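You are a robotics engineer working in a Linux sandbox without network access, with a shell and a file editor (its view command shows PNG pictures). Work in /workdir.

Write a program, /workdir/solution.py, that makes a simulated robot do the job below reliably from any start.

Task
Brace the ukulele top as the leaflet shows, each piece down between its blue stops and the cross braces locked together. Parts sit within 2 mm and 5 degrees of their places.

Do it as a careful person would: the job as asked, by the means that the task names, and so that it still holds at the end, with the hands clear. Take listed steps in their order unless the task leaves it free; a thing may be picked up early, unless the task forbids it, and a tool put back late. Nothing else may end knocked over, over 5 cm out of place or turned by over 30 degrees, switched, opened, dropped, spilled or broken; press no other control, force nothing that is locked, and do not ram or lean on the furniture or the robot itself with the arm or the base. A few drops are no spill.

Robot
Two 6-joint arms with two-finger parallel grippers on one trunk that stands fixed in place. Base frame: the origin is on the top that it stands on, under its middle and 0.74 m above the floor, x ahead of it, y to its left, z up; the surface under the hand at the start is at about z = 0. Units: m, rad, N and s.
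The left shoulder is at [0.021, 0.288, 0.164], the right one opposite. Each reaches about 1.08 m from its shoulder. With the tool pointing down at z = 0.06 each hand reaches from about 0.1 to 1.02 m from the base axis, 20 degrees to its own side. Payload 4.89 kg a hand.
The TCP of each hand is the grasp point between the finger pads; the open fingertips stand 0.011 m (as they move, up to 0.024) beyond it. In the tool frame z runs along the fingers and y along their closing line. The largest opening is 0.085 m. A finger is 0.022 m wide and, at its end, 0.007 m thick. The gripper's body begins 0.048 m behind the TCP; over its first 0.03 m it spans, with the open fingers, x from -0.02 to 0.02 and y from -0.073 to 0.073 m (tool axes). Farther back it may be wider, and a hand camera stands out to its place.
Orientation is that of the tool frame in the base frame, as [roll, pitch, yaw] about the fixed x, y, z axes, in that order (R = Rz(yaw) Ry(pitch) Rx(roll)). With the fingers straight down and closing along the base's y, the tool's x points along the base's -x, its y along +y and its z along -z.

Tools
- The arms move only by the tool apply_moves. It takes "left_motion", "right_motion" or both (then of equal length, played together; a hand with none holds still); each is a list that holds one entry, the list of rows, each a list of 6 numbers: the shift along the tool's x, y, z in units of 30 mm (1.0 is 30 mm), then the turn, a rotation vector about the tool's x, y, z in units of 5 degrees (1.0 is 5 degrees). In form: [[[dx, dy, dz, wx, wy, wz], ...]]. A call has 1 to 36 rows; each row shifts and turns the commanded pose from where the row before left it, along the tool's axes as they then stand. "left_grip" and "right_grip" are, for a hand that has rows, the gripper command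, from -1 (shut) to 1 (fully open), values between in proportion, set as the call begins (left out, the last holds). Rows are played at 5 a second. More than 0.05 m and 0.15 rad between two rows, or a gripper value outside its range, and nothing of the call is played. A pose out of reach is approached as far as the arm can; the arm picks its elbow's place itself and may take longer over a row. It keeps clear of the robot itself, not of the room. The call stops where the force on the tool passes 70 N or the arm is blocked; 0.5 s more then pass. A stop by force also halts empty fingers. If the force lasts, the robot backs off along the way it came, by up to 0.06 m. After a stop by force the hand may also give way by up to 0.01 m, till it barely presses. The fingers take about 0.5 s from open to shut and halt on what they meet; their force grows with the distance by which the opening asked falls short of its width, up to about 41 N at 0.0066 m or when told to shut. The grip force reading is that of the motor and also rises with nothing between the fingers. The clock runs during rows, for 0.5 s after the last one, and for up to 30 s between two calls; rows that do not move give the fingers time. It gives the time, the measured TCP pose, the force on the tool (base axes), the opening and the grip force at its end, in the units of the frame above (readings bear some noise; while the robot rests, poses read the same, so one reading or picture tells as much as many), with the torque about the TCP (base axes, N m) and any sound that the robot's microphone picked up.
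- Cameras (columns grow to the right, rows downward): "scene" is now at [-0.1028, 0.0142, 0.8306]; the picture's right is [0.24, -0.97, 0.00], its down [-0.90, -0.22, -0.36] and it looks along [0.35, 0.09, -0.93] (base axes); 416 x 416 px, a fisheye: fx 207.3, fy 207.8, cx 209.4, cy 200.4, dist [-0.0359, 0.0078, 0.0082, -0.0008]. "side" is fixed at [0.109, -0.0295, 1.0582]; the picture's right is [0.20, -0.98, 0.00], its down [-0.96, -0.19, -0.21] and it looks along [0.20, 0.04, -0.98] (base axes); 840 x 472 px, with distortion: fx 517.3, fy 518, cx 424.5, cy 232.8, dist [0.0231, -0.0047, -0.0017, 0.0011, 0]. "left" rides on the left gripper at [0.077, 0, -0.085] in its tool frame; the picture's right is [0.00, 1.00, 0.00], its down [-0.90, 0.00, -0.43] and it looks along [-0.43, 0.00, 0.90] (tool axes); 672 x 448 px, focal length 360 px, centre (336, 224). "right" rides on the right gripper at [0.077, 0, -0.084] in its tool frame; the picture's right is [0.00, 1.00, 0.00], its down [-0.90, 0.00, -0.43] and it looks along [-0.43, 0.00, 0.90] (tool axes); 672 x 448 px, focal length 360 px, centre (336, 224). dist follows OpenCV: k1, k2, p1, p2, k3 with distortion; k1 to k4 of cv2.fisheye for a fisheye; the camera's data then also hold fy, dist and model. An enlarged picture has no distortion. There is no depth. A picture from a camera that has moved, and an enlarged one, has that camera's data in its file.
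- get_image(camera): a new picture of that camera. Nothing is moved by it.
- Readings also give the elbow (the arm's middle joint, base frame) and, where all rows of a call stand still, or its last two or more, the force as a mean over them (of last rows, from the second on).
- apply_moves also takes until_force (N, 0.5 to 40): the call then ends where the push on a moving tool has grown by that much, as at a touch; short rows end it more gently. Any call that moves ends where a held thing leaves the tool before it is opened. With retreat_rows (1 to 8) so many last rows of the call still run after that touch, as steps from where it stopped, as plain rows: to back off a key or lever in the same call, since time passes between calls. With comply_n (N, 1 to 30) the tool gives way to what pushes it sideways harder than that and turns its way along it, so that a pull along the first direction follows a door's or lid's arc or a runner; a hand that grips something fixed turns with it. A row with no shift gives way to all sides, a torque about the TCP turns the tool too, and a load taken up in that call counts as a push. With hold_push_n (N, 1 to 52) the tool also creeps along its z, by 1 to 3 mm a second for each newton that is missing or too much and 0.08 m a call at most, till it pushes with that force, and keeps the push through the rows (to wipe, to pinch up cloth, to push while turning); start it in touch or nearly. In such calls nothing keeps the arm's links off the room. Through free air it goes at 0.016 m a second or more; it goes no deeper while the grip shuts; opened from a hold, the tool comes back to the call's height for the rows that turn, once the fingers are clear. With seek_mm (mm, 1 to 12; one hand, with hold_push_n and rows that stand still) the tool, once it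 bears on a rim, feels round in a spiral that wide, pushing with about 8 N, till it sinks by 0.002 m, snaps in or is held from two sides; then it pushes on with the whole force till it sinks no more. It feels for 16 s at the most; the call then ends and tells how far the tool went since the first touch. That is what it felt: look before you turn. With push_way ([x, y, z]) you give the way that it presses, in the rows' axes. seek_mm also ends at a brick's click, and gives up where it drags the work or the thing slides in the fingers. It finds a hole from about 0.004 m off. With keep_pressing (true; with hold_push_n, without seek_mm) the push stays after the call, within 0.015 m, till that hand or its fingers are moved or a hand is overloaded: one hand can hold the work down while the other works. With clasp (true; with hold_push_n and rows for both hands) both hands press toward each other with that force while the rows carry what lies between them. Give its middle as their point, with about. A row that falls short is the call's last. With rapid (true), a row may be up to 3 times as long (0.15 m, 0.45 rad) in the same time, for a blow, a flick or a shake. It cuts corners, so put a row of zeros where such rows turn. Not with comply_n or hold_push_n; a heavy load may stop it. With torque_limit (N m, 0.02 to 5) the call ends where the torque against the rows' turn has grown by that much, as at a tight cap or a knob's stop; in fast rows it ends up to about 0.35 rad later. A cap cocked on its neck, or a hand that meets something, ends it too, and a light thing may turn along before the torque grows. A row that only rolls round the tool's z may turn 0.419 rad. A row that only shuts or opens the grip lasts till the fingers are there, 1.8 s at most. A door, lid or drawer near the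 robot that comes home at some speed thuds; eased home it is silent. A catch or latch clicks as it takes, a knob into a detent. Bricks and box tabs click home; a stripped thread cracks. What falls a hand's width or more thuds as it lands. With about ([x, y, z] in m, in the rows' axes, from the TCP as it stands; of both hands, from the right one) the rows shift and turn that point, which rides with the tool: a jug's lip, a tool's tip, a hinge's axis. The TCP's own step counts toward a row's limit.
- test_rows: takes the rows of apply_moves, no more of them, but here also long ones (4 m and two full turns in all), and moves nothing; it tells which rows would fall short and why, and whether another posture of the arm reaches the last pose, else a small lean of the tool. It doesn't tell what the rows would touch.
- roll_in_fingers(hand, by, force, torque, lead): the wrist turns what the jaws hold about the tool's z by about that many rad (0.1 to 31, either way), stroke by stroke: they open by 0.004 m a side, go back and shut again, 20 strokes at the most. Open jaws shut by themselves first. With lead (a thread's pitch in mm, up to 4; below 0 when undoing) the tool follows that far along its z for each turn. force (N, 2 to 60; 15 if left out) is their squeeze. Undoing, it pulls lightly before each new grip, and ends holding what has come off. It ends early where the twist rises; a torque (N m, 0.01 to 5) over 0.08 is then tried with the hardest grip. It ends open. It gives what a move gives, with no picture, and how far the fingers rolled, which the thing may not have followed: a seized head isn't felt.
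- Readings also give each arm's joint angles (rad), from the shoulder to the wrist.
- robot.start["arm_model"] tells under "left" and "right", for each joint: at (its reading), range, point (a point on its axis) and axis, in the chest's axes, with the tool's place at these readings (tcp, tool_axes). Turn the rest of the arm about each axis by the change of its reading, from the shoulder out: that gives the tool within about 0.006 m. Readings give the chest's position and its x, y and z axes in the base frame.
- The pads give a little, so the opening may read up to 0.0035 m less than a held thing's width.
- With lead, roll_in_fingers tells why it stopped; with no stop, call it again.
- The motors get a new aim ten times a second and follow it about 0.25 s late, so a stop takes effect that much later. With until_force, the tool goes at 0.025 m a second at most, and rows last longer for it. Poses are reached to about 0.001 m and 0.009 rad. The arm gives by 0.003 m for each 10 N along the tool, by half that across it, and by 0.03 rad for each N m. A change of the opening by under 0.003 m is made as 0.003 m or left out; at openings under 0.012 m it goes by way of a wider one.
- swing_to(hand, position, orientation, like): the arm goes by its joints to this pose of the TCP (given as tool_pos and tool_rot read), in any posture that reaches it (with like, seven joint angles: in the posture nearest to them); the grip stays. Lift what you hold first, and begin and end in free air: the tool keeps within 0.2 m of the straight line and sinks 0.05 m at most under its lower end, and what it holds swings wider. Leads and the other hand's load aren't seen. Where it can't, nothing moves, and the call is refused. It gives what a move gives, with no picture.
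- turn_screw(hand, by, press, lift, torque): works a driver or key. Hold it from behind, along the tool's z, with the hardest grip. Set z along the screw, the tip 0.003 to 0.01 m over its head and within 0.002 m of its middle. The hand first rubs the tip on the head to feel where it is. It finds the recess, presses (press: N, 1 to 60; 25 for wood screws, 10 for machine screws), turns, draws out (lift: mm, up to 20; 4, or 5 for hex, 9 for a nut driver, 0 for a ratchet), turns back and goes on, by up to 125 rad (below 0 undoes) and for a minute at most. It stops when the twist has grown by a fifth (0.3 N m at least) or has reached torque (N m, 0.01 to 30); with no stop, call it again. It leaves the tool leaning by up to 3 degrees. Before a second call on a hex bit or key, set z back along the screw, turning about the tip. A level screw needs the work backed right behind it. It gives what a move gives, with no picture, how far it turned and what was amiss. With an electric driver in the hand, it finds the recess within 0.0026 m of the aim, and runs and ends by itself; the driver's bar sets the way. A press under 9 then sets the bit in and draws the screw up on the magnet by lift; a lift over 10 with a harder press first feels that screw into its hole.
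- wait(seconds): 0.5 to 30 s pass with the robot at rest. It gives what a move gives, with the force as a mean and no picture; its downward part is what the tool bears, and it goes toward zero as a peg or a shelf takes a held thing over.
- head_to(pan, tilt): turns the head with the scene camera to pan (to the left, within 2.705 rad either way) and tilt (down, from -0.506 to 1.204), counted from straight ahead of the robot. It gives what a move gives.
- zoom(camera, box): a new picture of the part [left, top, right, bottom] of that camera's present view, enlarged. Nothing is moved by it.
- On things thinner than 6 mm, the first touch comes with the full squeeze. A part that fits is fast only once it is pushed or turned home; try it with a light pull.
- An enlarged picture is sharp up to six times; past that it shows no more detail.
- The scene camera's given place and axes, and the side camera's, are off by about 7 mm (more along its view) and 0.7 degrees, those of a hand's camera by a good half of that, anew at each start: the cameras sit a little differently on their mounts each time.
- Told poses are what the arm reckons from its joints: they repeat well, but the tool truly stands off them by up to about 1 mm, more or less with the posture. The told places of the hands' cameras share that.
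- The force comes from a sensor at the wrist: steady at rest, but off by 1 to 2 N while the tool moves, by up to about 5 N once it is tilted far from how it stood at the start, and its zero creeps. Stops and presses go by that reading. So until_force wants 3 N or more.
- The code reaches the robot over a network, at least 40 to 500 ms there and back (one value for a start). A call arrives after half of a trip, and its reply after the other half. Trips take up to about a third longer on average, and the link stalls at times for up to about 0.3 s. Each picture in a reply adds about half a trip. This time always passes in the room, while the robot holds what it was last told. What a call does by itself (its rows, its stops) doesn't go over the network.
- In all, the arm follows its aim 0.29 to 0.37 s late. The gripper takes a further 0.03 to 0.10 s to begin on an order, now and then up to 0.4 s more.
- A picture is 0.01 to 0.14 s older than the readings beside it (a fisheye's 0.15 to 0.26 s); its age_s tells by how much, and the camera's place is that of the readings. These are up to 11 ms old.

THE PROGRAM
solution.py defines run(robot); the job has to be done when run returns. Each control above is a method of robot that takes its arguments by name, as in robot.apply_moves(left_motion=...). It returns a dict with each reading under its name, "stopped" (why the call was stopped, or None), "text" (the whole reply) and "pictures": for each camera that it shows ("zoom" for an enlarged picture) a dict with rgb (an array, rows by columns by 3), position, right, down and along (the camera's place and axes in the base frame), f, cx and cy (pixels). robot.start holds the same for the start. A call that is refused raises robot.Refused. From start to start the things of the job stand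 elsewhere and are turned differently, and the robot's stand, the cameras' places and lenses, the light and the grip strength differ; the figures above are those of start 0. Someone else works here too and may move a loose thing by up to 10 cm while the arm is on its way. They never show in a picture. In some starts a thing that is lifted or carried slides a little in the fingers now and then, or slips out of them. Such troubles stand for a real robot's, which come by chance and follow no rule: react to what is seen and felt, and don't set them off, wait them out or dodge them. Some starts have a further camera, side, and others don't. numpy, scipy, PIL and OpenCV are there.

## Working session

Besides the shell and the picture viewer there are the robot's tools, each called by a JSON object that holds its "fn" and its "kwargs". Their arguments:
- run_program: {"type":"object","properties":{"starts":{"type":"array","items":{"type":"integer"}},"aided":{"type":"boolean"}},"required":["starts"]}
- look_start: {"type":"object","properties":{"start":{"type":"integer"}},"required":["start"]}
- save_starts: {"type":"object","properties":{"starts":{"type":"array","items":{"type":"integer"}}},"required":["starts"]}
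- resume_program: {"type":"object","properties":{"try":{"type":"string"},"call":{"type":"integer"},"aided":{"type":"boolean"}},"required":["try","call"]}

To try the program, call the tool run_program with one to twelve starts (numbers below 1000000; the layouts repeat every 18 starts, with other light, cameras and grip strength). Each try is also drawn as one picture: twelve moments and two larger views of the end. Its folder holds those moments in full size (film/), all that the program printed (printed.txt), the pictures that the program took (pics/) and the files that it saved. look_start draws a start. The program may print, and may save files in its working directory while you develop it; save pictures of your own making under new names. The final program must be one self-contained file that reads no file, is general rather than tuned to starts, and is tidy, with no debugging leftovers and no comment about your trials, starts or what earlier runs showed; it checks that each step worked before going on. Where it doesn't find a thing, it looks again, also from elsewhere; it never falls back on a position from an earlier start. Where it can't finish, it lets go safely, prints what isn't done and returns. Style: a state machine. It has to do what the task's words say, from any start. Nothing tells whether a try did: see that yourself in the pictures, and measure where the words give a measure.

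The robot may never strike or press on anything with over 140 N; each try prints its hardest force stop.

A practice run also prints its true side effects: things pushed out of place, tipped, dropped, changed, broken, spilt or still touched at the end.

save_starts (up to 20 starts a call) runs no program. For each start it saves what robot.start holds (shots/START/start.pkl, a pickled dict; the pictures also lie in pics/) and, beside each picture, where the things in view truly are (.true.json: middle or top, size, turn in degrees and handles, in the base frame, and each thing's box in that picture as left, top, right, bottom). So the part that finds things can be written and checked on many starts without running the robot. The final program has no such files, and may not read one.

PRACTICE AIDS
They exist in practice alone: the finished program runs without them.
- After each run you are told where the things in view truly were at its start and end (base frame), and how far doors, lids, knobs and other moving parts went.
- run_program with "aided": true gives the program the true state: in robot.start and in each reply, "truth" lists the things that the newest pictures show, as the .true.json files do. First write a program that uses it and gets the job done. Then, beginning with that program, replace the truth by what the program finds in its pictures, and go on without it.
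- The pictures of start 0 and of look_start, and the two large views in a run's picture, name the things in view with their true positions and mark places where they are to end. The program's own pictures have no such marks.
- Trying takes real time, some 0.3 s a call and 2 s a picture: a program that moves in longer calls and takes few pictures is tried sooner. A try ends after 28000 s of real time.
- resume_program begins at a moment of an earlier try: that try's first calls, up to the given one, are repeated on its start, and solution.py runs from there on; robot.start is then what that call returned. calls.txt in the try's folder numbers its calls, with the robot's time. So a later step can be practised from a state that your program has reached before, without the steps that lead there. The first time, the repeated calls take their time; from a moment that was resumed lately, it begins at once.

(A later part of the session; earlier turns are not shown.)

{"fn": "run_program", "kwargs": {"starts": [0,1,2,3,4,5,6,7,8,9,10,11], "aided": true}}

```text
start 0: the program ran to its end; ended at 70 s after 34 calls; force stops 0; side effects: none; picture: runs/007_start0/film.png
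truly, at the start (base frame, m): lower cross brace middle [0.279, -0.179, 0.008], turned -3.0 degrees; upper cross brace middle [0.25, -0.283, 0.008], turned -17.0 degrees; straight brace middle [0.514, -0.248, 0.008], turned -68.0 degrees; bridge plate middle [0.327, 0.303, 0.012], turned -84.0 degrees; ukulele neck block middle [0.226, 0.274, 0.026], turned 115.0 degrees; ukulele end block middle [0.417, 0.282, 0.029], turned -70.0 degrees; leaflet middle [0.582, 0.081, 0.133], turned -88.0 degrees; bridge plate rest middle [0.327, 0.303, 0.005], turned -84.0 degrees; wing nut middle [0.368, -0.39, 0.009], turned -54.0 degrees; wing nut middle [0.318, -0.39, 0.009], turned -66.0 degrees
truly, at the end (base frame, m): lower cross brace middle [0.279, -0.179, 0.008], turned -3.0 degrees; upper cross brace middle [0.25, -0.283, 0.008], turned -17.0 degrees; straight brace middle [0.514, -0.248, 0.008], turned -68.0 degrees; bridge plate middle [0.327, 0.303, 0.012], turned -84.0 degrees; ukulele neck block middle [0.226, 0.274, 0.026], turned 115.0 degrees; ukulele end block middle [0.417, 0.282, 0.029], turned -70.0 degrees; wing nut middle [0.368, -0.39, 0.009], turned -54.0 degrees; wing nut middle [0.318, -0.39, 0.009], turned -66.0 degrees; wing nut middle [0.268, -0.39, 0.009], turned -78.0 degrees; bridge plate rest middle [0.327, 0.303, 0.005], turned -84.0 degrees; scrap tray middle [0.203, 0.47, 0.015], turned -90.0 degrees; truss rod middle [0.415, -0.62, 0.017], turned -90.0 degrees; drilled fretboard middle [0.478, -0.62, 0.015], turned -90.0 degrees; fretboard rest middle [0.453, -0.62, 0.006], turned -90.0 degrees; leaflet middle [0.397, 0.72, 0.133], turned -90.0 degrees
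left [0.5435 0.1394 0.36  ] [ 0.2 -0.2  0.1  0.   0.   0. ] None [0.4, 0.0, -0.6] 0.0851
left [0.36 0.35 0.36] [-0.1 -0.2  0.6  0.4 -0.  -0.6] None [0.3, -0.2, 0.1] 0.0851
right [ 0.6531 -0.2811  0.36  ] [-0.1 -0.1  0.3  0.   0.   0. ] None [-0.5, 0.0, 0.3] 0.0851
right [ 0.36 -0.3   0.36] [-0.3  0.1  0.3 -0.4  0.  -0.4] None [0.6, -0.5, 0.3] 0.0851
left [0.36 0.29 0.36] [-0.2  0.2  0.2 -1.6  2.   2.2] None [0.2, 0.1, -0.2] 0.0851
left [0.36 0.02 0.36] [ 0.3  0.1 -0.4 -1.6  2.   2.2] None [0.0, 0.8, 0.3] 0.0851
left [0.32 0.05 0.3 ] [ 0.  -0.6 -0.7 -1.6  4.  -0.6] None [0.4, -0.1, 0.2] 0.0851
left [0.32 0.1  0.34] [-1.1 -0.1 -0.4  3.8  1.   0.4] None [0.6, -0.1, -0.3] 0.0851
left [0.35 0.08 0.3 ] [-0.6  0.4 -0.3 -0.6  0.  -1.2] None [-0.2, 0.3, 0.3] 0.0851
left [0.36 0.35 0.36] [-0.7 -0.4 -0.5 -0.6  0.  -1.2] None [0.1, -0.1, 0.4] 0.0851
left [0.337 0.303 0.3  ] [-0.1 -0.5 -1.   0.4  0.   0.6] None [0.1, 0.3, 0.3] 0.0851
left [0.337 0.303 0.14 ] [ 0.  -0.5 -0.7  0.4  0.   1.6] None [-0.2, 0.1, 0.5] 0.0851
left [0.36 0.38 0.36] [ 0.  -0.5 -0.4  0.4  2.   1.6] None [-0.3, 0.1, -0.8] 0.0851
right [ 0.36 -0.19  0.36] [-0.1  0.2  0.3  1.6 -3.  -0.2] None [-0.1, -0.4, 0.3] 0.0851
right [0.36 0.08 0.36] [ 0.4  0.3 -0.1 -3.6  2.  -0.2] None [0.0, 0.2, 0.4] 0.0851
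right [0.32 0.05 0.3 ] [-0.7  0.6 -0.8 -3.6  2.   1.6] None [-0.1, 0.1, 0.4] 0.0851
right [0.35 0.02 0.3 ] [ 0.  -0.6 -0.5 -3.6 -3.  -1.8] None [-0.3, 0.0, 0.4] 0.0851
right [ 0.36 -0.25  0.36] [-0.2 -0.1 -0.4 -0.6 -2.  -1.8] None [-0.8, 0.0, 0.0] 0.0851
right [ 0.289 -0.199  0.3  ] [-0.5 -0.2 -1.   1.6  2.   3.6] None [-0.1, -0.3, 0.5] 0.0851
right [ 0.289 -0.199  0.14 ] [-0.1 -0.2 -0.5  1.6  2.   1.6] None [-0.1, -0.3, 0.8] 0.0851
right [ 0.36 -0.38  0.36] [-0.5 -0.3 -0.3 -1.6 -0.   1.6] None [-0.7, 0.0, 0.5] 0.0851

start 1: the program ran to its end; ended at 70 s after 34 calls; force stops 0; side effects: none; picture: runs/007_start1/film.png
truly, at the start (base frame, m): lower cross brace middle [0.379, -0.112, 0.008], turned 5.0 degrees; upper cross brace middle [0.332, -0.168, 0.008], turned 10.0 degrees; straight brace middle [0.535, -0.162, 0.008], turned 98.0 degrees; bridge plate middle [0.353, 0.387, 0.012], turned -73.0 degrees; ukulele neck block middle [0.602, 0.281, 0.026], turned -23.0 degrees; ukulele end block middle [0.533, 0.339, 0.029], turned -110.0 degrees; leaflet middle [0.684, 0.02, 0.133], turned -86.0 degrees; wing nut middle [0.418, -0.29, 0.009], turned -54.0 degrees; wing nut middle [0.368, -0.29, 0.009], turned -66.0 degrees; bridge plate rest middle [0.353, 0.387, 0.005], turned -73.0 degrees; wing nut middle [0.318, -0.29, 0.009], turned -78.0 degrees; wing nut middle [0.268, -0.29, 0.009], turned -90.0 degrees
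truly, at the end (base frame, m): lower cross brace middle [0.379, -0.112, 0.008], turned 5.0 degrees; upper cross brace middle [0.332, -0.168, 0.008], turned 10.0 degrees; straight brace middle [0.535, -0.162, 0.008], turned 98.0 degrees; bridge plate middle [0.353, 0.387, 0.012], turned -73.0 degrees; ukulele neck block middle [0.602, 0.281, 0.026], turned -23.0 degrees; ukulele end block middle [0.533, 0.339, 0.029], turned -110.0 degrees; bridge plate rest middle [0.353, 0.387, 0.005], turned -73.0 degrees; wing nut middle [0.368, -0.29, 0.009], turned -66.0 degrees; wing nut middle [0.318, -0.29, 0.009], turned -78.0 degrees; wing nut middle [0.418, -0.29, 0.009], turned -54.0 degrees; wing nut middle [0.268, -0.29, 0.009], turned -90.0 degrees; truss rod middle [0.465, -0.52, 0.017], turned -90.0 degrees; drilled fretboard middle [0.528, -0.52, 0.015], turned -90.0 degrees; fretboard rest middle [0.503, -0.52, 0.006], turned -90.0 degrees; scrap tray middle [0.253, 0.57, 0.015], turned -90.0 degrees
left [0.5491 0.2577 0.36  ] [0.4 0.  0.1 0.  0.  0. ] None [0.0, 0.5, -0.7] 0.0852
left [0.36 0.35 0.36] [-0.1 -0.7  0.7 -0.6  2.  -0.6] None [0.7, 0.1, 0.0] 0.0852
right [ 0.5393 -0.154   0.36  ] [0.3 0.  0.1 0.  0.  0. ] None [-1.0, 0.3, -0.5] 0.0852
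right [ 0.36 -0.3   0.36] [ 0.1  0.1  0.4 -1.6  2.  -0.6] None [-0.6, 0.6, -0.7] 0.0852
left [0.36 0.29 0.36] [ 0.2  0.3  0.3 -3.6  0.  -1.8] None [0.3, 0.4, 0.1] 0.0852
left [0.36 0.02 0.36] [ 0.7  0.4  0.  -1.6 -2.  -1.8] None [0.3, 0.9, 0.6] 0.0852
left [0.32 0.05 0.3 ] [-0.4 -0.3  0.  -0.6  2.  -0.6] None [0.5, 0.4, 0.5] 0.0852
left [0.32 0.1  0.34] [ 0.3 -0.5 -0.1  6.4  1.   1.4] None [0.4, -0.9, -0.7] 0.0852
left [0.35 0.08 0.3 ] [-0.3  0.5 -0.4  3.6  2.   3.8] None [0.7, 1.0, 0.3] 0.0852
left [0.36 0.35 0.36] [-0.9 -0.9 -0.3  3.6  0.   3.8] None [0.0, -0.6, 0.2] 0.0852
left [0.363 0.387 0.3  ] [-0.1 -0.1 -0.6  1.6 -0.  -1.6] None [0.1, 0.1, 0.9] 0.0852
left [0.363 0.387 0.14 ] [ 0.4 -0.8 -0.2  1.6 -0.  -1.6] None [0.0, 0.2, 0.7] 0.0852
left [0.36 0.38 0.36] [ 0.6 -0.5 -0.6  1.6 -0.  -1.6] None [0.0, 0.4, 0.3] 0.0852
right [ 0.36 -0.19  0.36] [-0.3  0.   0.2 -0.6  0.  -2.2] None [-0.2, -0.4, -1.1] 0.0852
right [0.36 0.08 0.36] [ 0.2 -0.5 -0.1 -0.6  0.  -2.2] None [-0.4, -0.6, -0.5] 0.0852
right [0.32 0.05 0.3 ] [-0.2  0.5 -0.4  0.4  3.   3.6] None [-0.3, 0.5, -0.7] 0.0852
right [0.35 0.02 0.3 ] [ 0.2  0.1 -0.4 -0.4 -4.  -1.8] None [-0.6, 0.5, -0.9] 0.0852
right [ 0.36 -0.25  0.36] [-0.3  0.6 -0.7 -0.4 -5.  -1.8] None [-0.3, 0.5, -0.6] 0.0852
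right [ 0.389 -0.132  0.3  ] [ 0.   0.  -0.9 -1.6  2.   1.6] None [-0.2, 0.1, -0.7] 0.0852
right [ 0.389 -0.132  0.14 ] [ 0.2 -0.3 -1.1 -1.6  2.   1.6] None [-0.4, 0.1, -0.2] 0.0852
right [ 0.36 -0.38  0.36] [ 0.2 -0.3  0.1 -1.6  2.   1.6] None [-0.4, 1.1, -0.9] 0.0852

start 2: the program ran to its end; ended at 80 s after 34 calls; force stops 0; side effects: none; picture: runs/007_start2/film.png
truly, at the start (base frame, m): lower cross brace middle [0.202, -0.083, 0.008], turned -17.0 degrees; upper cross brace middle [0.256, -0.165, 0.008], turned -17.0 degrees; straight brace middle [0.383, -0.142, 0.008], turned -81.0 degrees; bridge plate middle [0.38, 0.383, 0.012], turned -108.0 degrees; ukulele neck block middle [0.262, 0.446, 0.026], turned 69.0 degrees; ukulele end block middle [0.499, 0.358, 0.029], turned -129.0 degrees; bridge plate rest middle [0.38, 0.383, 0.005], turned -108.0 degrees; leaflet middle [0.601, 0.089, 0.133], turned -93.0 degrees; wing nut middle [0.368, -0.29, 0.009], turned -54.0 degrees; wing nut middle [0.318, -0.29, 0.009], turned -66.0 degrees; leaflet middle [0.397, 0.82, 0.133], turned -90.0 degrees; scrap tray middle [0.203, 0.57, 0.015], turned -90.0 degrees; wing nut middle [0.268, -0.29, 0.009], turned -78.0 degrees
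truly, at the end (base frame, m): lower cross brace middle [0.202, -0.083, 0.008], turned -17.0 degrees; upper cross brace middle [0.256, -0.165, 0.008], turned -17.0 degrees; straight brace middle [0.383, -0.142, 0.008], turned -81.0 degrees; bridge plate middle [0.38, 0.383, 0.012], turned -108.0 degrees; ukulele neck block middle [0.262, 0.446, 0.026], turned 69.0 degrees; ukulele end block middle [0.499, 0.358, 0.029], turned -129.0 degrees; bridge plate rest middle [0.38, 0.383, 0.005], turned -108.0 degrees; wing nut middle [0.368, -0.29, 0.009], turned -54.0 degrees; wing nut middle [0.318, -0.29, 0.009], turned -66.0 degrees; truss rod middle [0.415, -0.52, 0.017], turned -90.0 degrees; wing nut middle [0.268, -0.29, 0.009], turned -78.0 degrees; drilled fretboard middle [0.478, -0.52, 0.015], turned -90.0 degrees; wing nut middle [0.218, -0.29, 0.009], turned -90.0 degrees; fretboard rest middle [0.453, -0.52, 0.006], turned -90.0 degrees; scrap tray middle [0.203, 0.57, 0.015], turned -90.0 degrees
left [0.4908 0.4742 0.36  ] [0.4 0.  0.1 0.  0.  0. ] None [-0.1, -0.5, 0.3] 0.0851
left [0.36 0.35 0.36] [ 0.6  0.7  0.2 -0.6  0.  -0.4] None [-0.4, -0.5, 0.3] 0.0851
right [ 0.4657 -0.0889  0.36  ] [ 0.2 -0.2  0.2  0.   0.   0. ] None [-0.1, 0.4, 0.1] 0.0851
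right [ 0.36 -0.3   0.36] [-0.1  0.2  0.1 -1.6  0.  -0.6] None [-0.3, 0.5, 0.0] 0.0851
left [0.36 0.29 0.36] [ 0.3  0.6 -0.2 -1.6 -3.  -1.8] None [-0.3, -0.2, 0.3] 0.0851
left [0.36 0.02 0.36] [ 0.3  0.8 -0.1 -1.6 -3.  -1.8] None [-0.3, 0.6, 0.2] 0.0851
left [0.32 0.05 0.3 ] [ 0.  -0.7 -0.5 -1.6  2.  -0.6] None [0.3, -0.6, 0.8] 0.0851
left [0.32 0.1  0.34] [-0.   0.3 -1.1  0.1  1.   3.2] None [0.1, -0.6, -0.8] 0.0851
left [0.35 0.08 0.3 ] [-0.3 -0.3 -0.7 -3.6 -4.   1.8] None [0.2, -0.5, 1.1] 0.0851
left [0.36 0.35 0.36] [-0.3 -0.4 -0.3 -3.6 -2.   1.8] None [-0.2, -0.6, 0.3] 0.0851
left [0.39  0.383 0.3  ] [ 0.7  0.5 -0.7  1.6  2.   3.6] None [-0.1, -0.8, 0.8] 0.0851
left [0.39  0.383 0.14 ] [ 0.4 -0.5 -0.7  1.6  2.   5.6] None [0.2, -1.0, 1.1] 0.0851
left [0.36 0.38 0.36] [ 0.6  0.  -0.9  1.6  2.   5.6] None [-0.1, -0.7, -0.6] 0.0851
right [ 0.36 -0.19  0.36] [ 0.   0.3  0.5  3.6 -2.  -0.2] None [0.1, -0.1, -0.1] 0.0851
right [0.36 0.08 0.36] [ 0.   0.6  0.   1.6  3.  -0.2] None [-0.2, 0.2, 0.2] 0.0851
right [0.32 0.05 0.3 ] [-0.3 -0.2  0.  -3.6 -0.   0.4] None [0.2, 0.6, -0.2] 0.0851
right [0.35 0.02 0.3 ] [ 0.3 -0.5 -0.8 -0.6 -0.   2.2] None [-0.1, 0.6, -0.5] 0.0851
right [ 0.36 -0.25  0.36] [ 0.7  0.   0.  -0.6 -2.   2.2] None [-0.2, 0.8, -0.1] 0.0851
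right [ 0.212 -0.103  0.3  ] [-0.2 -0.5 -0.3 -1.6 -5.   0.4] None [-0.2, 0.0, 0.0] 0.0851
right [ 0.212 -0.103  0.14 ] [-0.3  0.3 -0.6 -1.6 -5.   0.4] None [-0.1, 0.2, 0.3] 0.0851
right [ 0.36 -0.38  0.36] [ 0.1 -0.5 -0.1 -3.6  0.  -1.6] None [0.4, 0.3, -0.1] 0.0851

start 3: the program ran to its end; ended at 70 s after 34 calls; force stops 0; side effects: none; picture: runs/007_start3/film.png
truly, at the start (base frame, m): lower cross brace middle [0.39, -0.148, 0.008], turned -6.0 degrees; upper cross brace middle [0.334, -0.24, 0.008], turned -159.0 degrees; straight brace middle [0.485, -0.249, 0.008], turned -86.0 degrees; bridge plate middle [0.373, 0.319, 0.012], turned -78.0 degrees; ukulele neck block middle [0.304, 0.305, 0.026], turned -58.0 degrees; ukulele end block middle [0.458, 0.312, 0.029], turned -102.0 degrees; leaflet middle [0.665, 0.026, 0.133], turned -94.0 degrees; wing nut middle [0.418, -0.34, 0.009], turned -54.0 degrees; bridge plate rest middle [0.373, 0.319, 0.005], turned -78.0 degrees; wing nut middle [0.368, -0.34, 0.009], turned -66.0 degrees; wing nut middle [0.318, -0.34, 0.009], turned -78.0 degrees; drilled fretboard middle [0.528, -0.57, 0.015], turned -90.0 degrees; wing nut middle [0.268, -0.34, 0.009], turned -90.0 degrees
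truly, at the end (base frame, m): lower cross brace middle [0.39, -0.148, 0.008], turned -6.0 degrees; upper cross brace middle [0.334, -0.24, 0.008], turned -159.0 degrees; straight brace middle [0.485, -0.249, 0.008], turned -86.0 degrees; bridge plate middle [0.373, 0.319, 0.012], turned -78.0 degrees; ukulele neck block middle [0.304, 0.305, 0.026], turned -58.0 degrees; ukulele end block middle [0.458, 0.312, 0.029], turned -102.0 degrees; wing nut middle [0.368, -0.34, 0.009], turned -66.0 degrees; wing nut middle [0.318, -0.34, 0.009], turned -78.0 degrees; wing nut middle [0.418, -0.34, 0.009], turned -54.0 degrees; bridge plate rest middle [0.373, 0.319, 0.005], turned -78.0 degrees; wing nut middle [0.268, -0.34, 0.009], turned -90.0 degrees; scrap tray middle [0.253, 0.52, 0.015], turned -90.0 degrees; truss rod middle [0.465, -0.57, 0.017], turned -90.0 degrees; drilled fretboard middle [0.528, -0.57, 0.015], turned -90.0 degrees; fretboard rest middle [0.503, -0.57, 0.006], turned -90.0 degrees
left [0.5188 0.2138 0.36  ] [0.1 0.1 0.1 0.  0.  0. ] None [-0.1, 0.5, 0.3] 0.0851
left [0.36 0.35 0.36] [-0.1 -0.2 -0.3  0.6  0.   1.6] None [0.4, 0.1, 0.0] 0.0851
right [ 0.5721 -0.2551  0.36  ] [ 0.3 -0.1  0.2  0.   0.   0. ] None [0.4, -0.4, -1.1] 0.0851
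right [ 0.36 -0.3   0.36] [-0.4 -0.1  0.4 -0.6 -0.   0.6] None [0.7, -0.2, -0.1] 0.0851
left [0.36 0.29 0.36] [-0.6 -0.1  0.  -3.6  3.   0.2] None [-0.6, 0.6, -0.4] 0.0851
left [0.36 0.02 0.36] [ 0.3  0.8  0.3 -3.6 -0.   0.2] None [-0.4, 0.3, 0.1] 0.0851
left [0.32 0.05 0.3 ] [ 0.2 -0.5  0.2 -3.6  2.  -0.4] None [0.7, 0.2, 0.5] 0.0851
left [0.32 0.1  0.34] [-0.1 -0.2 -0.2  0.4  6.   1.4] None [-0.9, 0.4, 1.2] 0.0851
left [0.35 0.08 0.3 ] [-0.2 -0.2  0.3  3.6  5.  -0.2] None [0.2, 0.0, 0.0] 0.0851
left [0.36 0.35 0.36] [-0.3 -0.5 -0.5  1.6  4.  -0.2] None [0.0, 0.1, 0.0] 0.0851
left [0.383 0.319 0.3  ] [ 0.3 -0.6 -0.3 -0.4  5.   1.6] None [-0.6, 0.2, 0.5] 0.0851
left [0.383 0.319 0.14 ] [ 0.6  0.2 -0.6 -0.4  5.   1.6] None [0.0, -0.1, 0.3] 0.0851
left [0.36 0.38 0.36] [ 0.3 -0.4 -0.6 -0.4  5.   1.6] None [-0.4, -0.1, -0.4] 0.0851
right [ 0.36 -0.19  0.36] [-0.2  0.6  0.1  3.6  2.  -0.2] None [1.5, -0.6, -0.9] 0.0851
right [0.36 0.08 0.36] [ 0.  -0.8 -0.3  3.6 -0.  -0.2] None [0.4, -1.1, 0.5] 0.0851
right [0.32 0.05 0.3 ] [ 0.2 -0.3 -0.6  1.6  1.   1.6] None [1.1, -0.1, 0.1] 0.0851
right [0.35 0.02 0.3 ] [ 0.  -0.3  0.1  1.6 -2.   0.2] None [1.1, -0.9, -0.7] 0.0851
right [ 0.36 -0.25  0.36] [ 0.3  0.3 -0.5  0.6 -2.   0.2] None [0.5, 0.1, -0.4] 0.0851
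right [ 0.4   -0.168  0.3  ] [-0.2 -0.2 -0.1  3.6  2.  -7.6] None [1.8, -0.3, 0.1] 0.0851
right [ 0.4   -0.168  0.14 ] [ 0.3 -0.5 -0.3  3.6  2.  -7.6] None [0.8, 0.0, -0.4] 0.0851
right [ 0.36 -0.38  0.36] [ 0.2 -0.4  0.2 -0.6 -0.   1.6] None [1.1, -0.8, -0.6] 0.0851

start 4: the program ran to its end; ended at 70 s after 34 calls; force stops 0; side effects: none; picture: runs/007_start4/film.png
truly, at the start (base frame, m): lower cross brace middle [0.396, -0.147, 0.008], turned 10.0 degrees; upper cross brace middle [0.287, -0.204, 0.008], turned 1.0 degrees; straight brace middle [0.607, -0.201, 0.008], turned -16.0 degrees; bridge plate middle [0.314, 0.307, 0.012], turned -103.0 degrees; ukulele neck block middle [0.226, 0.319, 0.026], turned 18.0 degrees; ukulele end block middle [0.51, 0.319, 0.029], turned -105.0 degrees; leaflet middle [0.672, 0.169, 0.133], turned -96.0 degrees; wing nut middle [0.418, -0.34, 0.009], turned -54.0 degrees; wing nut middle [0.368, -0.34, 0.009], turned -66.0 degrees; wing nut middle [0.318, -0.34, 0.009], turned -78.0 degrees
truly, at the end (base frame, m): lower cross brace middle [0.396, -0.147, 0.008], turned 10.0 degrees; upper cross brace middle [0.287, -0.204, 0.008], turned 1.0 degrees; straight brace middle [0.607, -0.201, 0.008], turned -16.0 degrees; bridge plate middle [0.314, 0.307, 0.012], turned -103.0 degrees; ukulele neck block middle [0.226, 0.319, 0.026], turned 18.0 degrees; ukulele end block middle [0.51, 0.319, 0.029], turned -105.0 degrees; wing nut middle [0.368, -0.34, 0.009], turned -66.0 degrees; wing nut middle [0.318, -0.34, 0.009], turned -78.0 degrees; wing nut middle [0.418, -0.34, 0.009], turned -54.0 degrees; wing nut middle [0.268, -0.34, 0.009], turned -90.0 degrees; bridge plate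 rest middle [0.314, 0.307, 0.005], turned -103.0 degrees; scrap tray middle [0.253, 0.52, 0.015], turned -90.0 degrees; truss rod middle [0.465, -0.57, 0.017], turned -90.0 degrees; drilled fretboard middle [0.528, -0.57, 0.015], turned -90.0 degrees; fretboard rest middle [0.503, -0.57, 0.006], turned -90.0 degrees
left [0.6791 0.3893 0.36  ] [ 0.1  0.3 -0.1  0.   0.   0. ] None [0.1, -0.1, 0.1] 0.0851
left [0.36 0.35 0.36] [ 0.6  0.   0.1  0.6 -0.  -0.6] None [0.1, -0.7, 0.2] 0.0851
right [ 0.5346 -0.1702  0.36  ] [0.  0.3 0.4 0.  0.  0. ] None [-0.1, 0.3, -0.4] 0.0851
right [ 0.36 -0.3   0.36] [-0.1  0.4  0.3  0.6  0.   0.6] None [0.4, 0.7, 0.1] 0.0851
left [0.36 0.29 0.36] [0.3 0.1 0.2 1.6 0.  1.2] None [0.1, -0.1, 0.5] 0.0851
left [0.36 0.02 0.36] [0.4 0.5 0.  1.6 0.  1.2] None [-0.3, 1.0, 0.4] 0.0851
left [0.32 0.05 0.3 ] [ 0.8 -0.2 -0.8  1.6  2.  -3.6] None [-0.2, -0.4, 0.3] 0.0851
left [0.32 0.1  0.34] [-0.1 -0.6 -0.6  1.3 -1.  -0.5] None [-0.9, -1.4, 0.6] 0.0851
left [0.35 0.08 0.3 ] [-0.2  0.  -0.4 -0.6 -2.   1.8] None [-0.6, 0.0, 0.7] 0.0851
left [0.36 0.35 0.36] [-0.3 -0.3 -0.7 -0.6 -4.   1.8] None [-0.2, -0.2, 0.4] 0.0851
left [0.324 0.307 0.3  ] [ 0.  -0.1 -0.9  1.6  0.   3.6] None [0.3, 0.5, 0.6] 0.0851
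left [0.324 0.307 0.14 ] [ 0.6  0.  -0.6  1.6  0.   3.6] None [-0.2, 0.1, 0.4] 0.0851
left [0.36 0.38 0.36] [ 0.4  0.1 -1.4  1.6  0.   3.6] None [-0.2, -0.1, 0.0] 0.0851
right [ 0.36 -0.19  0.36] [ 0.2  0.4  0.5  1.6 -0.  -1.2] None [-0.2, 0.2, 0.2] 0.0851
right [0.36 0.08 0.36] [ 0.1 -0.5  0.   1.6 -0.  -4.2] None [-0.2, 0.0, 0.1] 0.0851
right [0.32 0.05 0.3 ] [-0.5  0.4 -0.3  1.6  0.   3.6] None [0.1, 0.4, -0.1] 0.0851
right [0.35 0.02 0.3 ] [-0.1 -0.4 -0.7 -5.6 -2.   5.2] None [0.1, 0.5, 0.0] 0.0851
right [ 0.36 -0.25  0.36] [ 0.4  0.2 -0.3 -0.6 -0.   3.2] None [0.1, 0.5, 0.1] 0.0851
right [ 0.406 -0.167  0.3  ] [ 0.2 -0.1 -0.5 -3.6 -3.   1.6] None [0.2, 0.3, -0.3] 0.0851
right [ 0.406 -0.167  0.14 ] [-0.1 -0.2 -0.5 -3.6 -3.  -0.6] None [-0.1, 0.5, 0.2] 0.0851
right [ 0.36 -0.38  0.36] [-0.3  0.2 -0.3 -3.6 -3.  -0.6] None [0.2, 0.5, -0.3] 0.0851

start 5: the program ran to its end; ended at 83 s after 34 calls; force stops 0; side effects: none; picture: runs/007_start5/film.png
truly, at the start (base frame, m): lower cross brace middle [0.315, -0.138, 0.008], turned 3.0 degrees; upper cross brace middle [0.377, -0.242, 0.008], turned -25.0 degrees; straight brace middle [0.538, -0.175, 0.008], turned 57.0 degrees; bridge plate middle [0.39, 0.313, 0.012], turned -74.0 degrees; ukulele neck block middle [0.116, 0.153, 0.026], turned 120.0 degrees; ukulele end block middle [0.442, 0.333, 0.029], turned -87.0 degrees; leaflet middle [0.667, 0.125, 0.133], turned -95.0 degrees; wing nut middle [0.418, -0.34, 0.009], turned -54.0 degrees; bridge plate rest middle [0.39, 0.313, 0.005], turned -74.0 degrees; wing nut middle [0.368, -0.34, 0.009], turned -66.0 degrees; drilled fretboard middle [0.528, -0.57, 0.015], turned -90.0 degrees; wing nut middle [0.318, -0.34, 0.009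], turned -78.0 degrees; fretboard rest middle [0.503, -0.57, 0.006], turned -90.0 degrees; truss rod middle [0.465, -0.57, 0.017], turned -90.0 degrees
truly, at the end (base frame, m): lower cross brace middle [0.315, -0.138, 0.008], turned 3.0 degrees; upper cross brace middle [0.377, -0.242, 0.008], turned -25.0 degrees; straight brace middle [0.538, -0.175, 0.008], turned 57.0 degrees; bridge plate middle [0.39, 0.313, 0.012], turned -74.0 degrees; ukulele neck block middle [0.116, 0.153, 0.026], turned 120.0 degrees; ukulele end block middle [0.442, 0.333, 0.029], turned -87.0 degrees; wing nut middle [0.368, -0.34, 0.009], turned -66.0 degrees; wing nut middle [0.318, -0.34, 0.009], turned -78.0 degrees; wing nut middle [0.418, -0.34, 0.009], turned -54.0 degrees; bridge plate rest middle [0.39, 0.313, 0.005], turned -74.0 degrees; wing nut middle [0.268, -0.34, 0.009], turned -90.0 degrees; scrap tray middle [0.253, 0.52, 0.015], turned -90.0 degrees; truss rod middle [0.465, -0.57, 0.017], turned -90.0 degrees; drilled fretboard middle [0.528, -0.57, 0.015], turned -90.0 degrees; fretboard rest middle [0.503, -0.57, 0.006], turned -90.0 degrees
left [0.5127 0.2269 0.36  ] [-0.4  0.2  0.2  0.   0.   0. ] None [0.0, 0.0, -0.6] 0.0853
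left [0.36 0.35 0.36] [ 0.1  0.3 -0.2 -0.4 -0.   0.4] None [0.3, -0.2, -0.7] 0.0853
right [ 0.6152 -0.2842  0.36  ] [0.4 0.3 0.1 0.  0.  0. ] None [-0.2, -0.2, -0.4] 0.0853
right [ 0.36 -0.3   0.36] [-0.1  0.   0.4  0.4 -0.  -0.4] None [0.3, -0.1, -0.5] 0.0853
left [0.36 0.29 0.36] [ 0.1 -0.2  0.4 -3.6 -2.   3.2] None [-0.1, 0.4, -0.4] 0.0853
left [0.36 0.02 0.36] [ 0.4  0.1  0.2 -3.6 -2.   3.2] None [-0.1, 0.8, -0.4] 0.0853
left [0.32 0.05 0.3 ] [ 0.   0.  -0.4 -3.6  0.  -1.6] None [0.1, -0.2, 0.6] 0.0853
left [0.32 0.1  0.34] [-0.5 -0.1 -0.2 -0.3 -1.   2.3] None [-2.3, 1.2, -2.6] 0.0853
left [0.35 0.08 0.3 ] [ 0.1  0.4 -0.2 -3.6 -2.   1.8] None [-0.2, 0.0, 0.2] 0.0853
left [0.36 0.35 0.36] [ 0.2  0.4 -0.3  1.6  0.   1.8] None [-0.2, -0.7, -0.4] 0.0853
left [0.4   0.313 0.3  ] [ 0.   0.  -0.5 -1.6  5.   3.6] None [-0.2, 0.4, 0.1] 0.0853
left [0.4   0.313 0.14 ] [-0.2 -0.6 -1.2 -1.6  5.   3.6] None [-0.2, -0.1, 0.5] 0.0853
left [0.36 0.38 0.36] [ 0.2 -0.1 -0.6 -1.6  5.   3.6] None [-0.1, -0.2, -0.4] 0.0853
right [ 0.36 -0.19  0.36] [-0.3 -0.1  0.   3.6 -2.  -3.2] None [-0.5, -0.4, -0.2] 0.0853
right [0.36 0.08 0.36] [ 0.3 -0.6 -0.1  3.6 -2.  -3.2] None [-0.6, -0.6, 0.0] 0.0853
right [0.32 0.05 0.3 ] [ 0.3 -0.2 -0.3  0.4  0.   1.6] None [0.1, 0.1, 0.2] 0.0853
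right [0.35 0.02 0.3 ] [-0.3  0.4 -1.1 -3.6 -0.   2.2] None [-0.6, 0.2, 0.1] 0.0853
right [ 0.36 -0.25  0.36] [ 0.1  0.3 -0.3 -3.6 -0.   2.2] None [-0.6, 0.4, 0.3] 0.0853
right [ 0.325 -0.158  0.3  ] [ 0.3 -0.6 -0.2  0.4  3.  -1.6] None [-0.4, -0.1, 0.0] 0.0853
right [ 0.325 -0.158  0.14 ] [ 0.9 -0.8 -0.6 -1.6  0.  -2.6] None [0.0, 0.1, 0.7] 0.0853
right [ 0.36 -0.38  0.36] [ 0.4 -0.1 -0.5 -1.6  0.  -2.6] None [-0.3, 0.3, 0.0] 0.0853

start 6: the program ran to its end; ended at 79 s after 34 calls; force stops 0; side effects: none; picture: runs/007_start6/film.png
truly, at the start (base frame, m): lower cross brace middle [0.306, -0.157, 0.008], turned -6.0 degrees; upper cross brace middle [0.395, -0.22, 0.008], turned -16.0 degrees; straight brace middle [0.534, -0.115, 0.008], turned -91.0 degrees; bridge plate middle [0.366, 0.324, 0.012], turned -96.0 degrees; ukulele neck block middle [0.502, 0.29, 0.026], turned 167.0 degrees; ukulele end block middle [0.419, 0.328, 0.029], turned -83.0 degrees; leaflet middle [0.686, 0.084, 0.133], turned -91.0 degrees; bridge plate rest middle [0.366, 0.324, 0.005], turned -96.0 degrees; wing nut middle [0.418, -0.34, 0.009], turned -54.0 degrees; wing nut middle [0.368, -0.34, 0.009], turned -66.0 degrees; wing nut middle [0.318, -0.34, 0.009], turned -78.0 degrees
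truly, at the end (base frame, m): lower cross brace middle [0.306, -0.157, 0.008], turned -6.0 degrees; upper cross brace middle [0.395, -0.22, 0.008], turned -16.0 degrees; straight brace middle [0.534, -0.115, 0.008], turned -91.0 degrees; bridge plate middle [0.366, 0.324, 0.012], turned -96.0 degrees; ukulele neck block middle [0.502, 0.29, 0.026], turned 167.0 degrees; ukulele end block middle [0.419, 0.328, 0.029], turned -83.0 degrees; wing nut middle [0.368, -0.34, 0.009], turned -66.0 degrees; wing nut middle [0.318, -0.34, 0.009], turned -78.0 degrees; wing nut middle [0.418, -0.34, 0.009], turned -54.0 degrees; bridge plate rest middle [0.366, 0.324, 0.005], turned -96.0 degrees; wing nut middle [0.268, -0.34, 0.009], turned -90.0 degrees; scrap tray middle [0.253, 0.52, 0.015], turned -90.0 degrees; truss rod middle [0.465, -0.57, 0.017], turned -90.0 degrees; drilled fretboard middle [0.528, -0.57, 0.015], turned -90.0 degrees; fretboard rest middle [0.503, -0.57, 0.006], turned -90.0 degrees
left [0.5065 0.2427 0.36  ] [0.2 0.  0.1 0.  0.  0. ] None [-0.2, 0.5, -0.6] 0.0852
left [0.36 0.35 0.36] [ 0.1 -0.5 -0.2 -0.6  0.  -1.6] None [0.1, 0.1, 0.1] 0.0852
right [ 0.5339 -0.1721  0.36  ] [ 0.2  0.  -0.2  0.   0.   0. ] None [-0.2, 0.1, -0.4] 0.0852
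right [ 0.36 -0.3   0.36] [-0.3  0.4  0.3 -0.6 -0.   0.4] None [0.2, -0.1, 0.2] 0.0852
left [0.36 0.29 0.36] [-0.1 -0.1  0.   0.4  1.  -1.8] None [0.4, 0.4, 0.0] 0.0852
left [0.36 0.02 0.36] [-0.2  0.6 -0.3  0.4  1.   0.2] None [0.2, 0.8, -0.3] 0.0852
left [0.32 0.05 0.3 ] [ 0.6 -0.5 -0.7  0.4  3.  -5.6] None [0.0, 0.3, 0.3] 0.0852
left [0.32 0.1  0.34] [-0.  -0.1 -0.4  1.1  5.   4.9] None [-0.5, 2.1, -1.1] 0.0852
left [0.35 0.08 0.3 ] [-0.1  0.1 -0.5 -1.6 -2.  -2.2] None [0.3, 0.4, 0.0] 0.0852
left [0.36 0.35 0.36] [ 0.1 -0.3 -0.9 -0.4 -2.  -2.2] None [0.2, -0.3, -0.4] 0.0852
left [0.376 0.324 0.3  ] [ 0.   0.7 -0.8 -1.6  2.   1.6] None [0.0, 0.2, -0.1] 0.0852
left [0.376 0.324 0.14 ] [ 0.4  0.7 -0.7 -1.6  2.   1.6] None [-0.2, 0.0, 0.0] 0.0852
left [0.36 0.38 0.36] [ 0.3  0.1 -0.9 -1.6  2.   1.6] None [-0.1, 0.3, -0.1] 0.0852
right [ 0.36 -0.19  0.36] [ 0.3 -0.3 -0.3  3.6 -4.   3.8] None [0.1, -0.5, 0.1] 0.0852
right [0.36 0.08 0.36] [ 0.5 -0.3 -0.1  3.6 -4.   3.8] None [0.6, -0.4, -0.2] 0.0852
right [0.32 0.05 0.3 ] [-0.3  0.2 -0.8  1.6 -0.  -1.6] None [0.5, -0.1, 0.2] 0.0852
right [0.35 0.02 0.3 ] [-0.1 -0.2  0.1  3.6 -2.   5.2] None [-0.1, -0.1, -0.2] 0.0852
right [ 0.36 -0.25  0.36] [-0.1  0.7 -0.2  3.6 -2.   5.2] None [0.4, -0.1, 0.2] 0.0852
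right [ 0.316 -0.177  0.3  ] [ 0.3  0.2 -0.6  1.6  0.   3.6] None [0.2, -0.2, 0.2] 0.0852
right [ 0.316 -0.177  0.14 ] [ 0.5 -0.7 -0.7  1.6  0.   3.6] None [0.3, -0.2, 0.0] 0.0852
right [ 0.36 -0.38  0.36] [ 0.6  0.  -0.6  1.6  0.   3.6] None [0.4, -0.2, 0.0] 0.0852

start 7: the program ran to its end; ended at 75 s after 34 calls; force stops 0; side effects: none; picture: runs/007_start7/film.png
truly, at the start (base frame, m): lower cross brace middle [0.357, -0.187, 0.008], turned -7.0 degrees; upper cross brace middle [0.348, -0.252, 0.008], turned -2.0 degrees; straight brace middle [0.6, -0.268, 0.008], turned 120.0 degrees; bridge plate middle [0.313, 0.297, 0.012], turned -68.0 degrees; ukulele neck block middle [0.247, 0.249, 0.026], turned -58.0 degrees; ukulele end block middle [0.424, 0.253, 0.029], turned -97.0 degrees; leaflet middle [0.66, 0.028, 0.133], turned -96.0 degrees; wing nut middle [0.418, -0.39, 0.009], turned -54.0 degrees; wing nut middle [0.368, -0.39, 0.009], turned -66.0 degrees; bridge plate rest middle [0.313, 0.297, 0.005], turned -68.0 degrees; wing nut middle [0.318, -0.39, 0.009], turned -78.0 degrees; wing nut middle [0.268, -0.39, 0.009], turned -90.0 degrees; drilled fretboard middle [0.528, -0.62, 0.015], turned -90.0 degrees
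truly, at the end (base frame, m): lower cross brace middle [0.357, -0.187, 0.008], turned -7.0 degrees; upper cross brace middle [0.348, -0.252, 0.008], turned -2.0 degrees; straight brace middle [0.6, -0.268, 0.008], turned 120.0 degrees; bridge plate middle [0.313, 0.297, 0.012], turned -68.0 degrees; ukulele neck block middle [0.247, 0.249, 0.026], turned -58.0 degrees; ukulele end block middle [0.424, 0.253, 0.029], turned -97.0 degrees; wing nut middle [0.368, -0.39, 0.009], turned -66.0 degrees; wing nut middle [0.318, -0.39, 0.009], turned -78.0 degrees; wing nut middle [0.418, -0.39, 0.009], turned -54.0 degrees; wing nut middle [0.268, -0.39, 0.009], turned -90.0 degrees; bridge plate rest middle [0.313, 0.297, 0.005], turned -68.0 degrees; scrap tray middle [0.253, 0.47, 0.015], turned -90.0 degrees; truss rod middle [0.465, -0.62, 0.017], turned -90.0 degrees; crank thumb nut middle [0.146, 0.66, 0.106], turned -90.0 degrees; leaflet middle [0.447, 0.72, 0.133], turned -90.0 degrees; drilled fretboard middle [0.528, -0.62, 0.015], turned -90.0 degrees
left [0.5216 0.2068 0.36  ] [ 0.2 -0.4  0.6  0.   0.   0. ] None [0.0, 0.1, -0.2] 0.0852
left [0.36 0.35 0.36] [ 0.2 -0.5 -0.1  0.6  0.   0.4] None [-0.4, 0.4, 0.3] 0.0852
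right [ 0.5473 -0.2785  0.36  ] [ 0.3 -0.1  0.1  0.   0.   0. ] None [0.4, -0.4, -0.1] 0.0852
right [ 0.36 -0.3   0.36] [0.  0.  0.  0.6 0.  0.4] None [0.5, -0.4, 0.0] 0.0852
left [0.36 0.29 0.36] [ 0.1  0.  -0.1  3.6  4.  -3.8] None [0.3, 0.1, 0.2] 0.0852
left [0.36 0.02 0.36] [ 0.2  0.6  0.   1.6  4.  -1.8] None [0.1, 0.5, 0.6] 0.0852
left [0.32 0.05 0.3 ] [-0.1 -0.3  0.2  1.6 -2.  -1.6] None [0.1, 0.1, 0.2] 0.0852
left [0.32 0.1  0.34] [-0.  -0.3  0.1  1.9  1.   0.5] None [0.4, 0.1, 1.0] 0.0852
left [0.35 0.08 0.3 ] [-0.5  0.  -0.2 -3.6  0.  -3.2] None [-0.4, -0.4, 0.6] 0.0852
left [0.36 0.35 0.36] [-0.3 -0.6  0.  -3.6  0.  -3.2] None [0.3, 0.3, 0.3] 0.0852
left [0.323 0.297 0.3  ] [ 0.2  0.1 -0.8 -1.6  4.   1.6] None [0.5, 0.2, 0.7] 0.0852
left [0.323 0.297 0.14 ] [ 0.7  0.1 -0.5 -1.6  4.   1.6] None [-0.5, -0.3, 0.4] 0.0852
left [0.36 0.38 0.36] [ 0.3 -0.3 -0.5 -1.6 -0.   3.6] None [-0.6, -0.3, 0.7] 0.0852
right [ 0.36 -0.19  0.36] [-0.6  0.3  0.   3.6 -3.  -0.2] None [0.2, -0.8, -0.3] 0.0852
right [0.36 0.08 0.36] [ 0.2 -0.4 -0.5  3.6 -3.  -0.2] None [0.3, -0.3, -0.1] 0.0852
right [0.32 0.05 0.3 ] [ 0.6 -0.1 -0.9  1.6 -0.  -1.6] None [-0.5, 0.0, 0.6] 0.0852
right [0.35 0.02 0.3 ] [-0.1  0.  -0.3 -3.6 -2.   0.2] None [-0.3, -0.5, 0.2] 0.0852
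right [ 0.36 -0.25  0.36] [ 0.4  0.9 -0.9 -3.6 -2.   0.2] None [-0.3, 0.1, -0.5] 0.0852
right [ 0.367 -0.207  0.3  ] [ 0.9 -0.5 -0.8  0.4  2.  -5.6] None [-0.2, -0.6, 0.5] 0.0852
right [ 0.367 -0.207  0.14 ] [ 0.9 -0.4 -1.1  0.4  2.  -5.6] None [-0.2, -0.4, 0.0] 0.0852
right [ 0.36 -0.38  0.36] [ 0.5 -0.7 -0.3  0.4  2.  -5.6] None [-0.1, -0.2, -0.5] 0.0852

start 8: the program ran to its end; ended at 76 s after 34 calls; force stops 0; side effects: none; picture: runs/007_start8/film.png
truly, at the start (base frame, m): lower cross brace middle [0.336, -0.205, 0.008], turned 10.0 degrees; upper cross brace middle [0.381, -0.306, 0.008], turned -18.0 degrees; straight brace middle [0.535, -0.133, 0.008], turned -87.0 degrees; bridge plate middle [0.371, 0.251, 0.012], turned -80.0 degrees; ukulele neck block middle [0.212, 0.248, 0.026], turned 115.0 degrees; ukulele end block middle [0.507, 0.272, 0.029], turned -71.0 degrees; leaflet middle [0.677, 0.091, 0.133], turned -85.0 degrees; bridge plate rest middle [0.371, 0.251, 0.005], turned -80.0 degrees; wing nut middle [0.418, -0.39, 0.009], turned -54.0 degrees; wing nut middle [0.368, -0.39, 0.009], turned -66.0 degrees; drilled fretboard middle [0.528, -0.62, 0.015], turned -90.0 degrees; fretboard rest middle [0.503, -0.62, 0.006], turned -90.0 degrees; truss rod middle [0.465, -0.62, 0.017], turned -90.0 degrees
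truly, at the end (base frame, m): lower cross brace middle [0.336, -0.205, 0.008], turned 10.0 degrees; upper cross brace middle [0.381, -0.306, 0.008], turned -18.0 degrees; straight brace middle [0.535, -0.133, 0.008], turned -87.0 degrees; bridge plate middle [0.371, 0.251, 0.012], turned -80.0 degrees; ukulele neck block middle [0.212, 0.248, 0.026], turned 115.0 degrees; ukulele end block middle [0.507, 0.272, 0.029], turned -71.0 degrees; wing nut middle [0.368, -0.39, 0.009], turned -66.0 degrees; wing nut middle [0.318, -0.39, 0.009], turned -78.0 degrees; wing nut middle [0.418, -0.39, 0.009], turned -54.0 degrees; wing nut middle [0.268, -0.39, 0.009], turned -90.0 degrees; bridge plate rest middle [0.371, 0.251, 0.005], turned -80.0 degrees; scrap tray middle [0.253, 0.47, 0.015], turned -90.0 degrees; strap thumb nut middle [0.146, 0.602, 0.069], turned -90.0 degrees; truss rod middle [0.465, -0.62, 0.017], turned -90.0 degrees; crank thumb nut middle [0.146, 0.66, 0.106], turned -90.0 degrees; leaflet middle [0.446, 0.72, 0.133], turned -90.0 degrees
left [0.5419 0.1421 0.36  ] [ 0.2 -0.2 -0.1  0.   0.   0. ] None [0.2, -0.3, -0.3] 0.0851
left [0.36 0.35 0.36] [-0.5 -0.1 -0.1  0.4  0.   1.6] None [-0.2, -0.2, 0.6] 0.0851
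right [ 0.6542 -0.3435  0.36  ] [ 0.2 -0.5 -0.2  0.   0.   0. ] None [-0.3, -0.2, 0.2] 0.0851
right [ 0.36 -0.3   0.36] [-0.5 -0.6  0.2  0.4  0.   0.6] None [0.7, 0.0, 0.4] 0.0851
left [0.36 0.29 0.36] [-0.3 -0.4  0.  -1.6 -2.   5.2] None [0.0, -0.3, 0.3] 0.0851
left [0.36 0.02 0.36] [ 0.4  0.3 -0.2 -1.6 -2.   5.2] None [0.3, 0.6, 0.5] 0.0851
left [0.32 0.05 0.3 ] [-0.5 -0.2 -0.9 -3.6  0.  -3.6] None [-0.9, -0.8, -0.7] 0.0851
left [0.32 0.1  0.34] [-0.2 -0.3  0.1  2.4  6.   1.4] None [1.7, -1.2, 1.2] 0.0851
left [0.35 0.08 0.3 ] [-0.2 -0.1 -0.8  0.4  2.  -1.2] None [-1.0, 0.7, -0.6] 0.0851
left [0.36 0.35 0.36] [-0.3 -0.2 -0.2  1.6  4.  -1.2] None [-0.9, 1.0, -0.7] 0.0851
left [0.381 0.251 0.3  ] [-0.5 -0.3 -0.4 -1.6  5.   5.6] None [-0.8, -0.8, -0.1] 0.0851
left [0.381 0.251 0.14 ] [ 0.3  0.1 -0.9 -1.6  5.   5.6] None [0.0, -0.3, -0.1] 0.0851
left [0.36 0.38 0.36] [-0.7 -0.8 -0.5 -3.6  5.   5.6] None [-0.7, -0.6, -0.4] 0.0851
right [ 0.36 -0.19  0.36] [-0.4  0.3  0.4 -3.6 -2.  -0.2] None [0.2, -0.6, 0.4] 0.0851
right [0.36 0.08 0.36] [-0.6  0.   0.6 -1.6  0.  -0.2] None [-0.8, -0.1, 1.1] 0.0851
right [0.32 0.05 0.3 ] [-0.9 -0.6  0.   0.6  1.   0.4] None [0.0, -0.6, 0.7] 0.0851
right [0.35 0.02 0.3 ] [ 0.9 -0.9 -0.4 -2.6 -0.   0.2] None [-0.4, 0.1, 1.5] 0.0851
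right [ 0.36 -0.25  0.36] [ 0.9  0.5  0.1 -2.6 -0.   0.2] None [-0.6, 0.2, 0.7] 0.0851
right [ 0.346 -0.225  0.3  ] [ 0.3 -0.6  0.   0.6  1.   0.4] None [-0.2, 0.6, 0.6] 0.0851
right [ 0.346 -0.225  0.14 ] [ 0.1 -1.5 -0.5  0.6  1.   0.4] None [-0.5, 0.0, 1.2] 0.0851
right [ 0.36 -0.38  0.36] [ 0.3  0.3 -0.4  0.6  1.   0.4] None [0.0, 0.1, 0.3] 0.0851

start 9: the program ran to its end; ended at 75 s after 34 calls; force stops 0; side effects: none; picture: runs/007_start9/film.png
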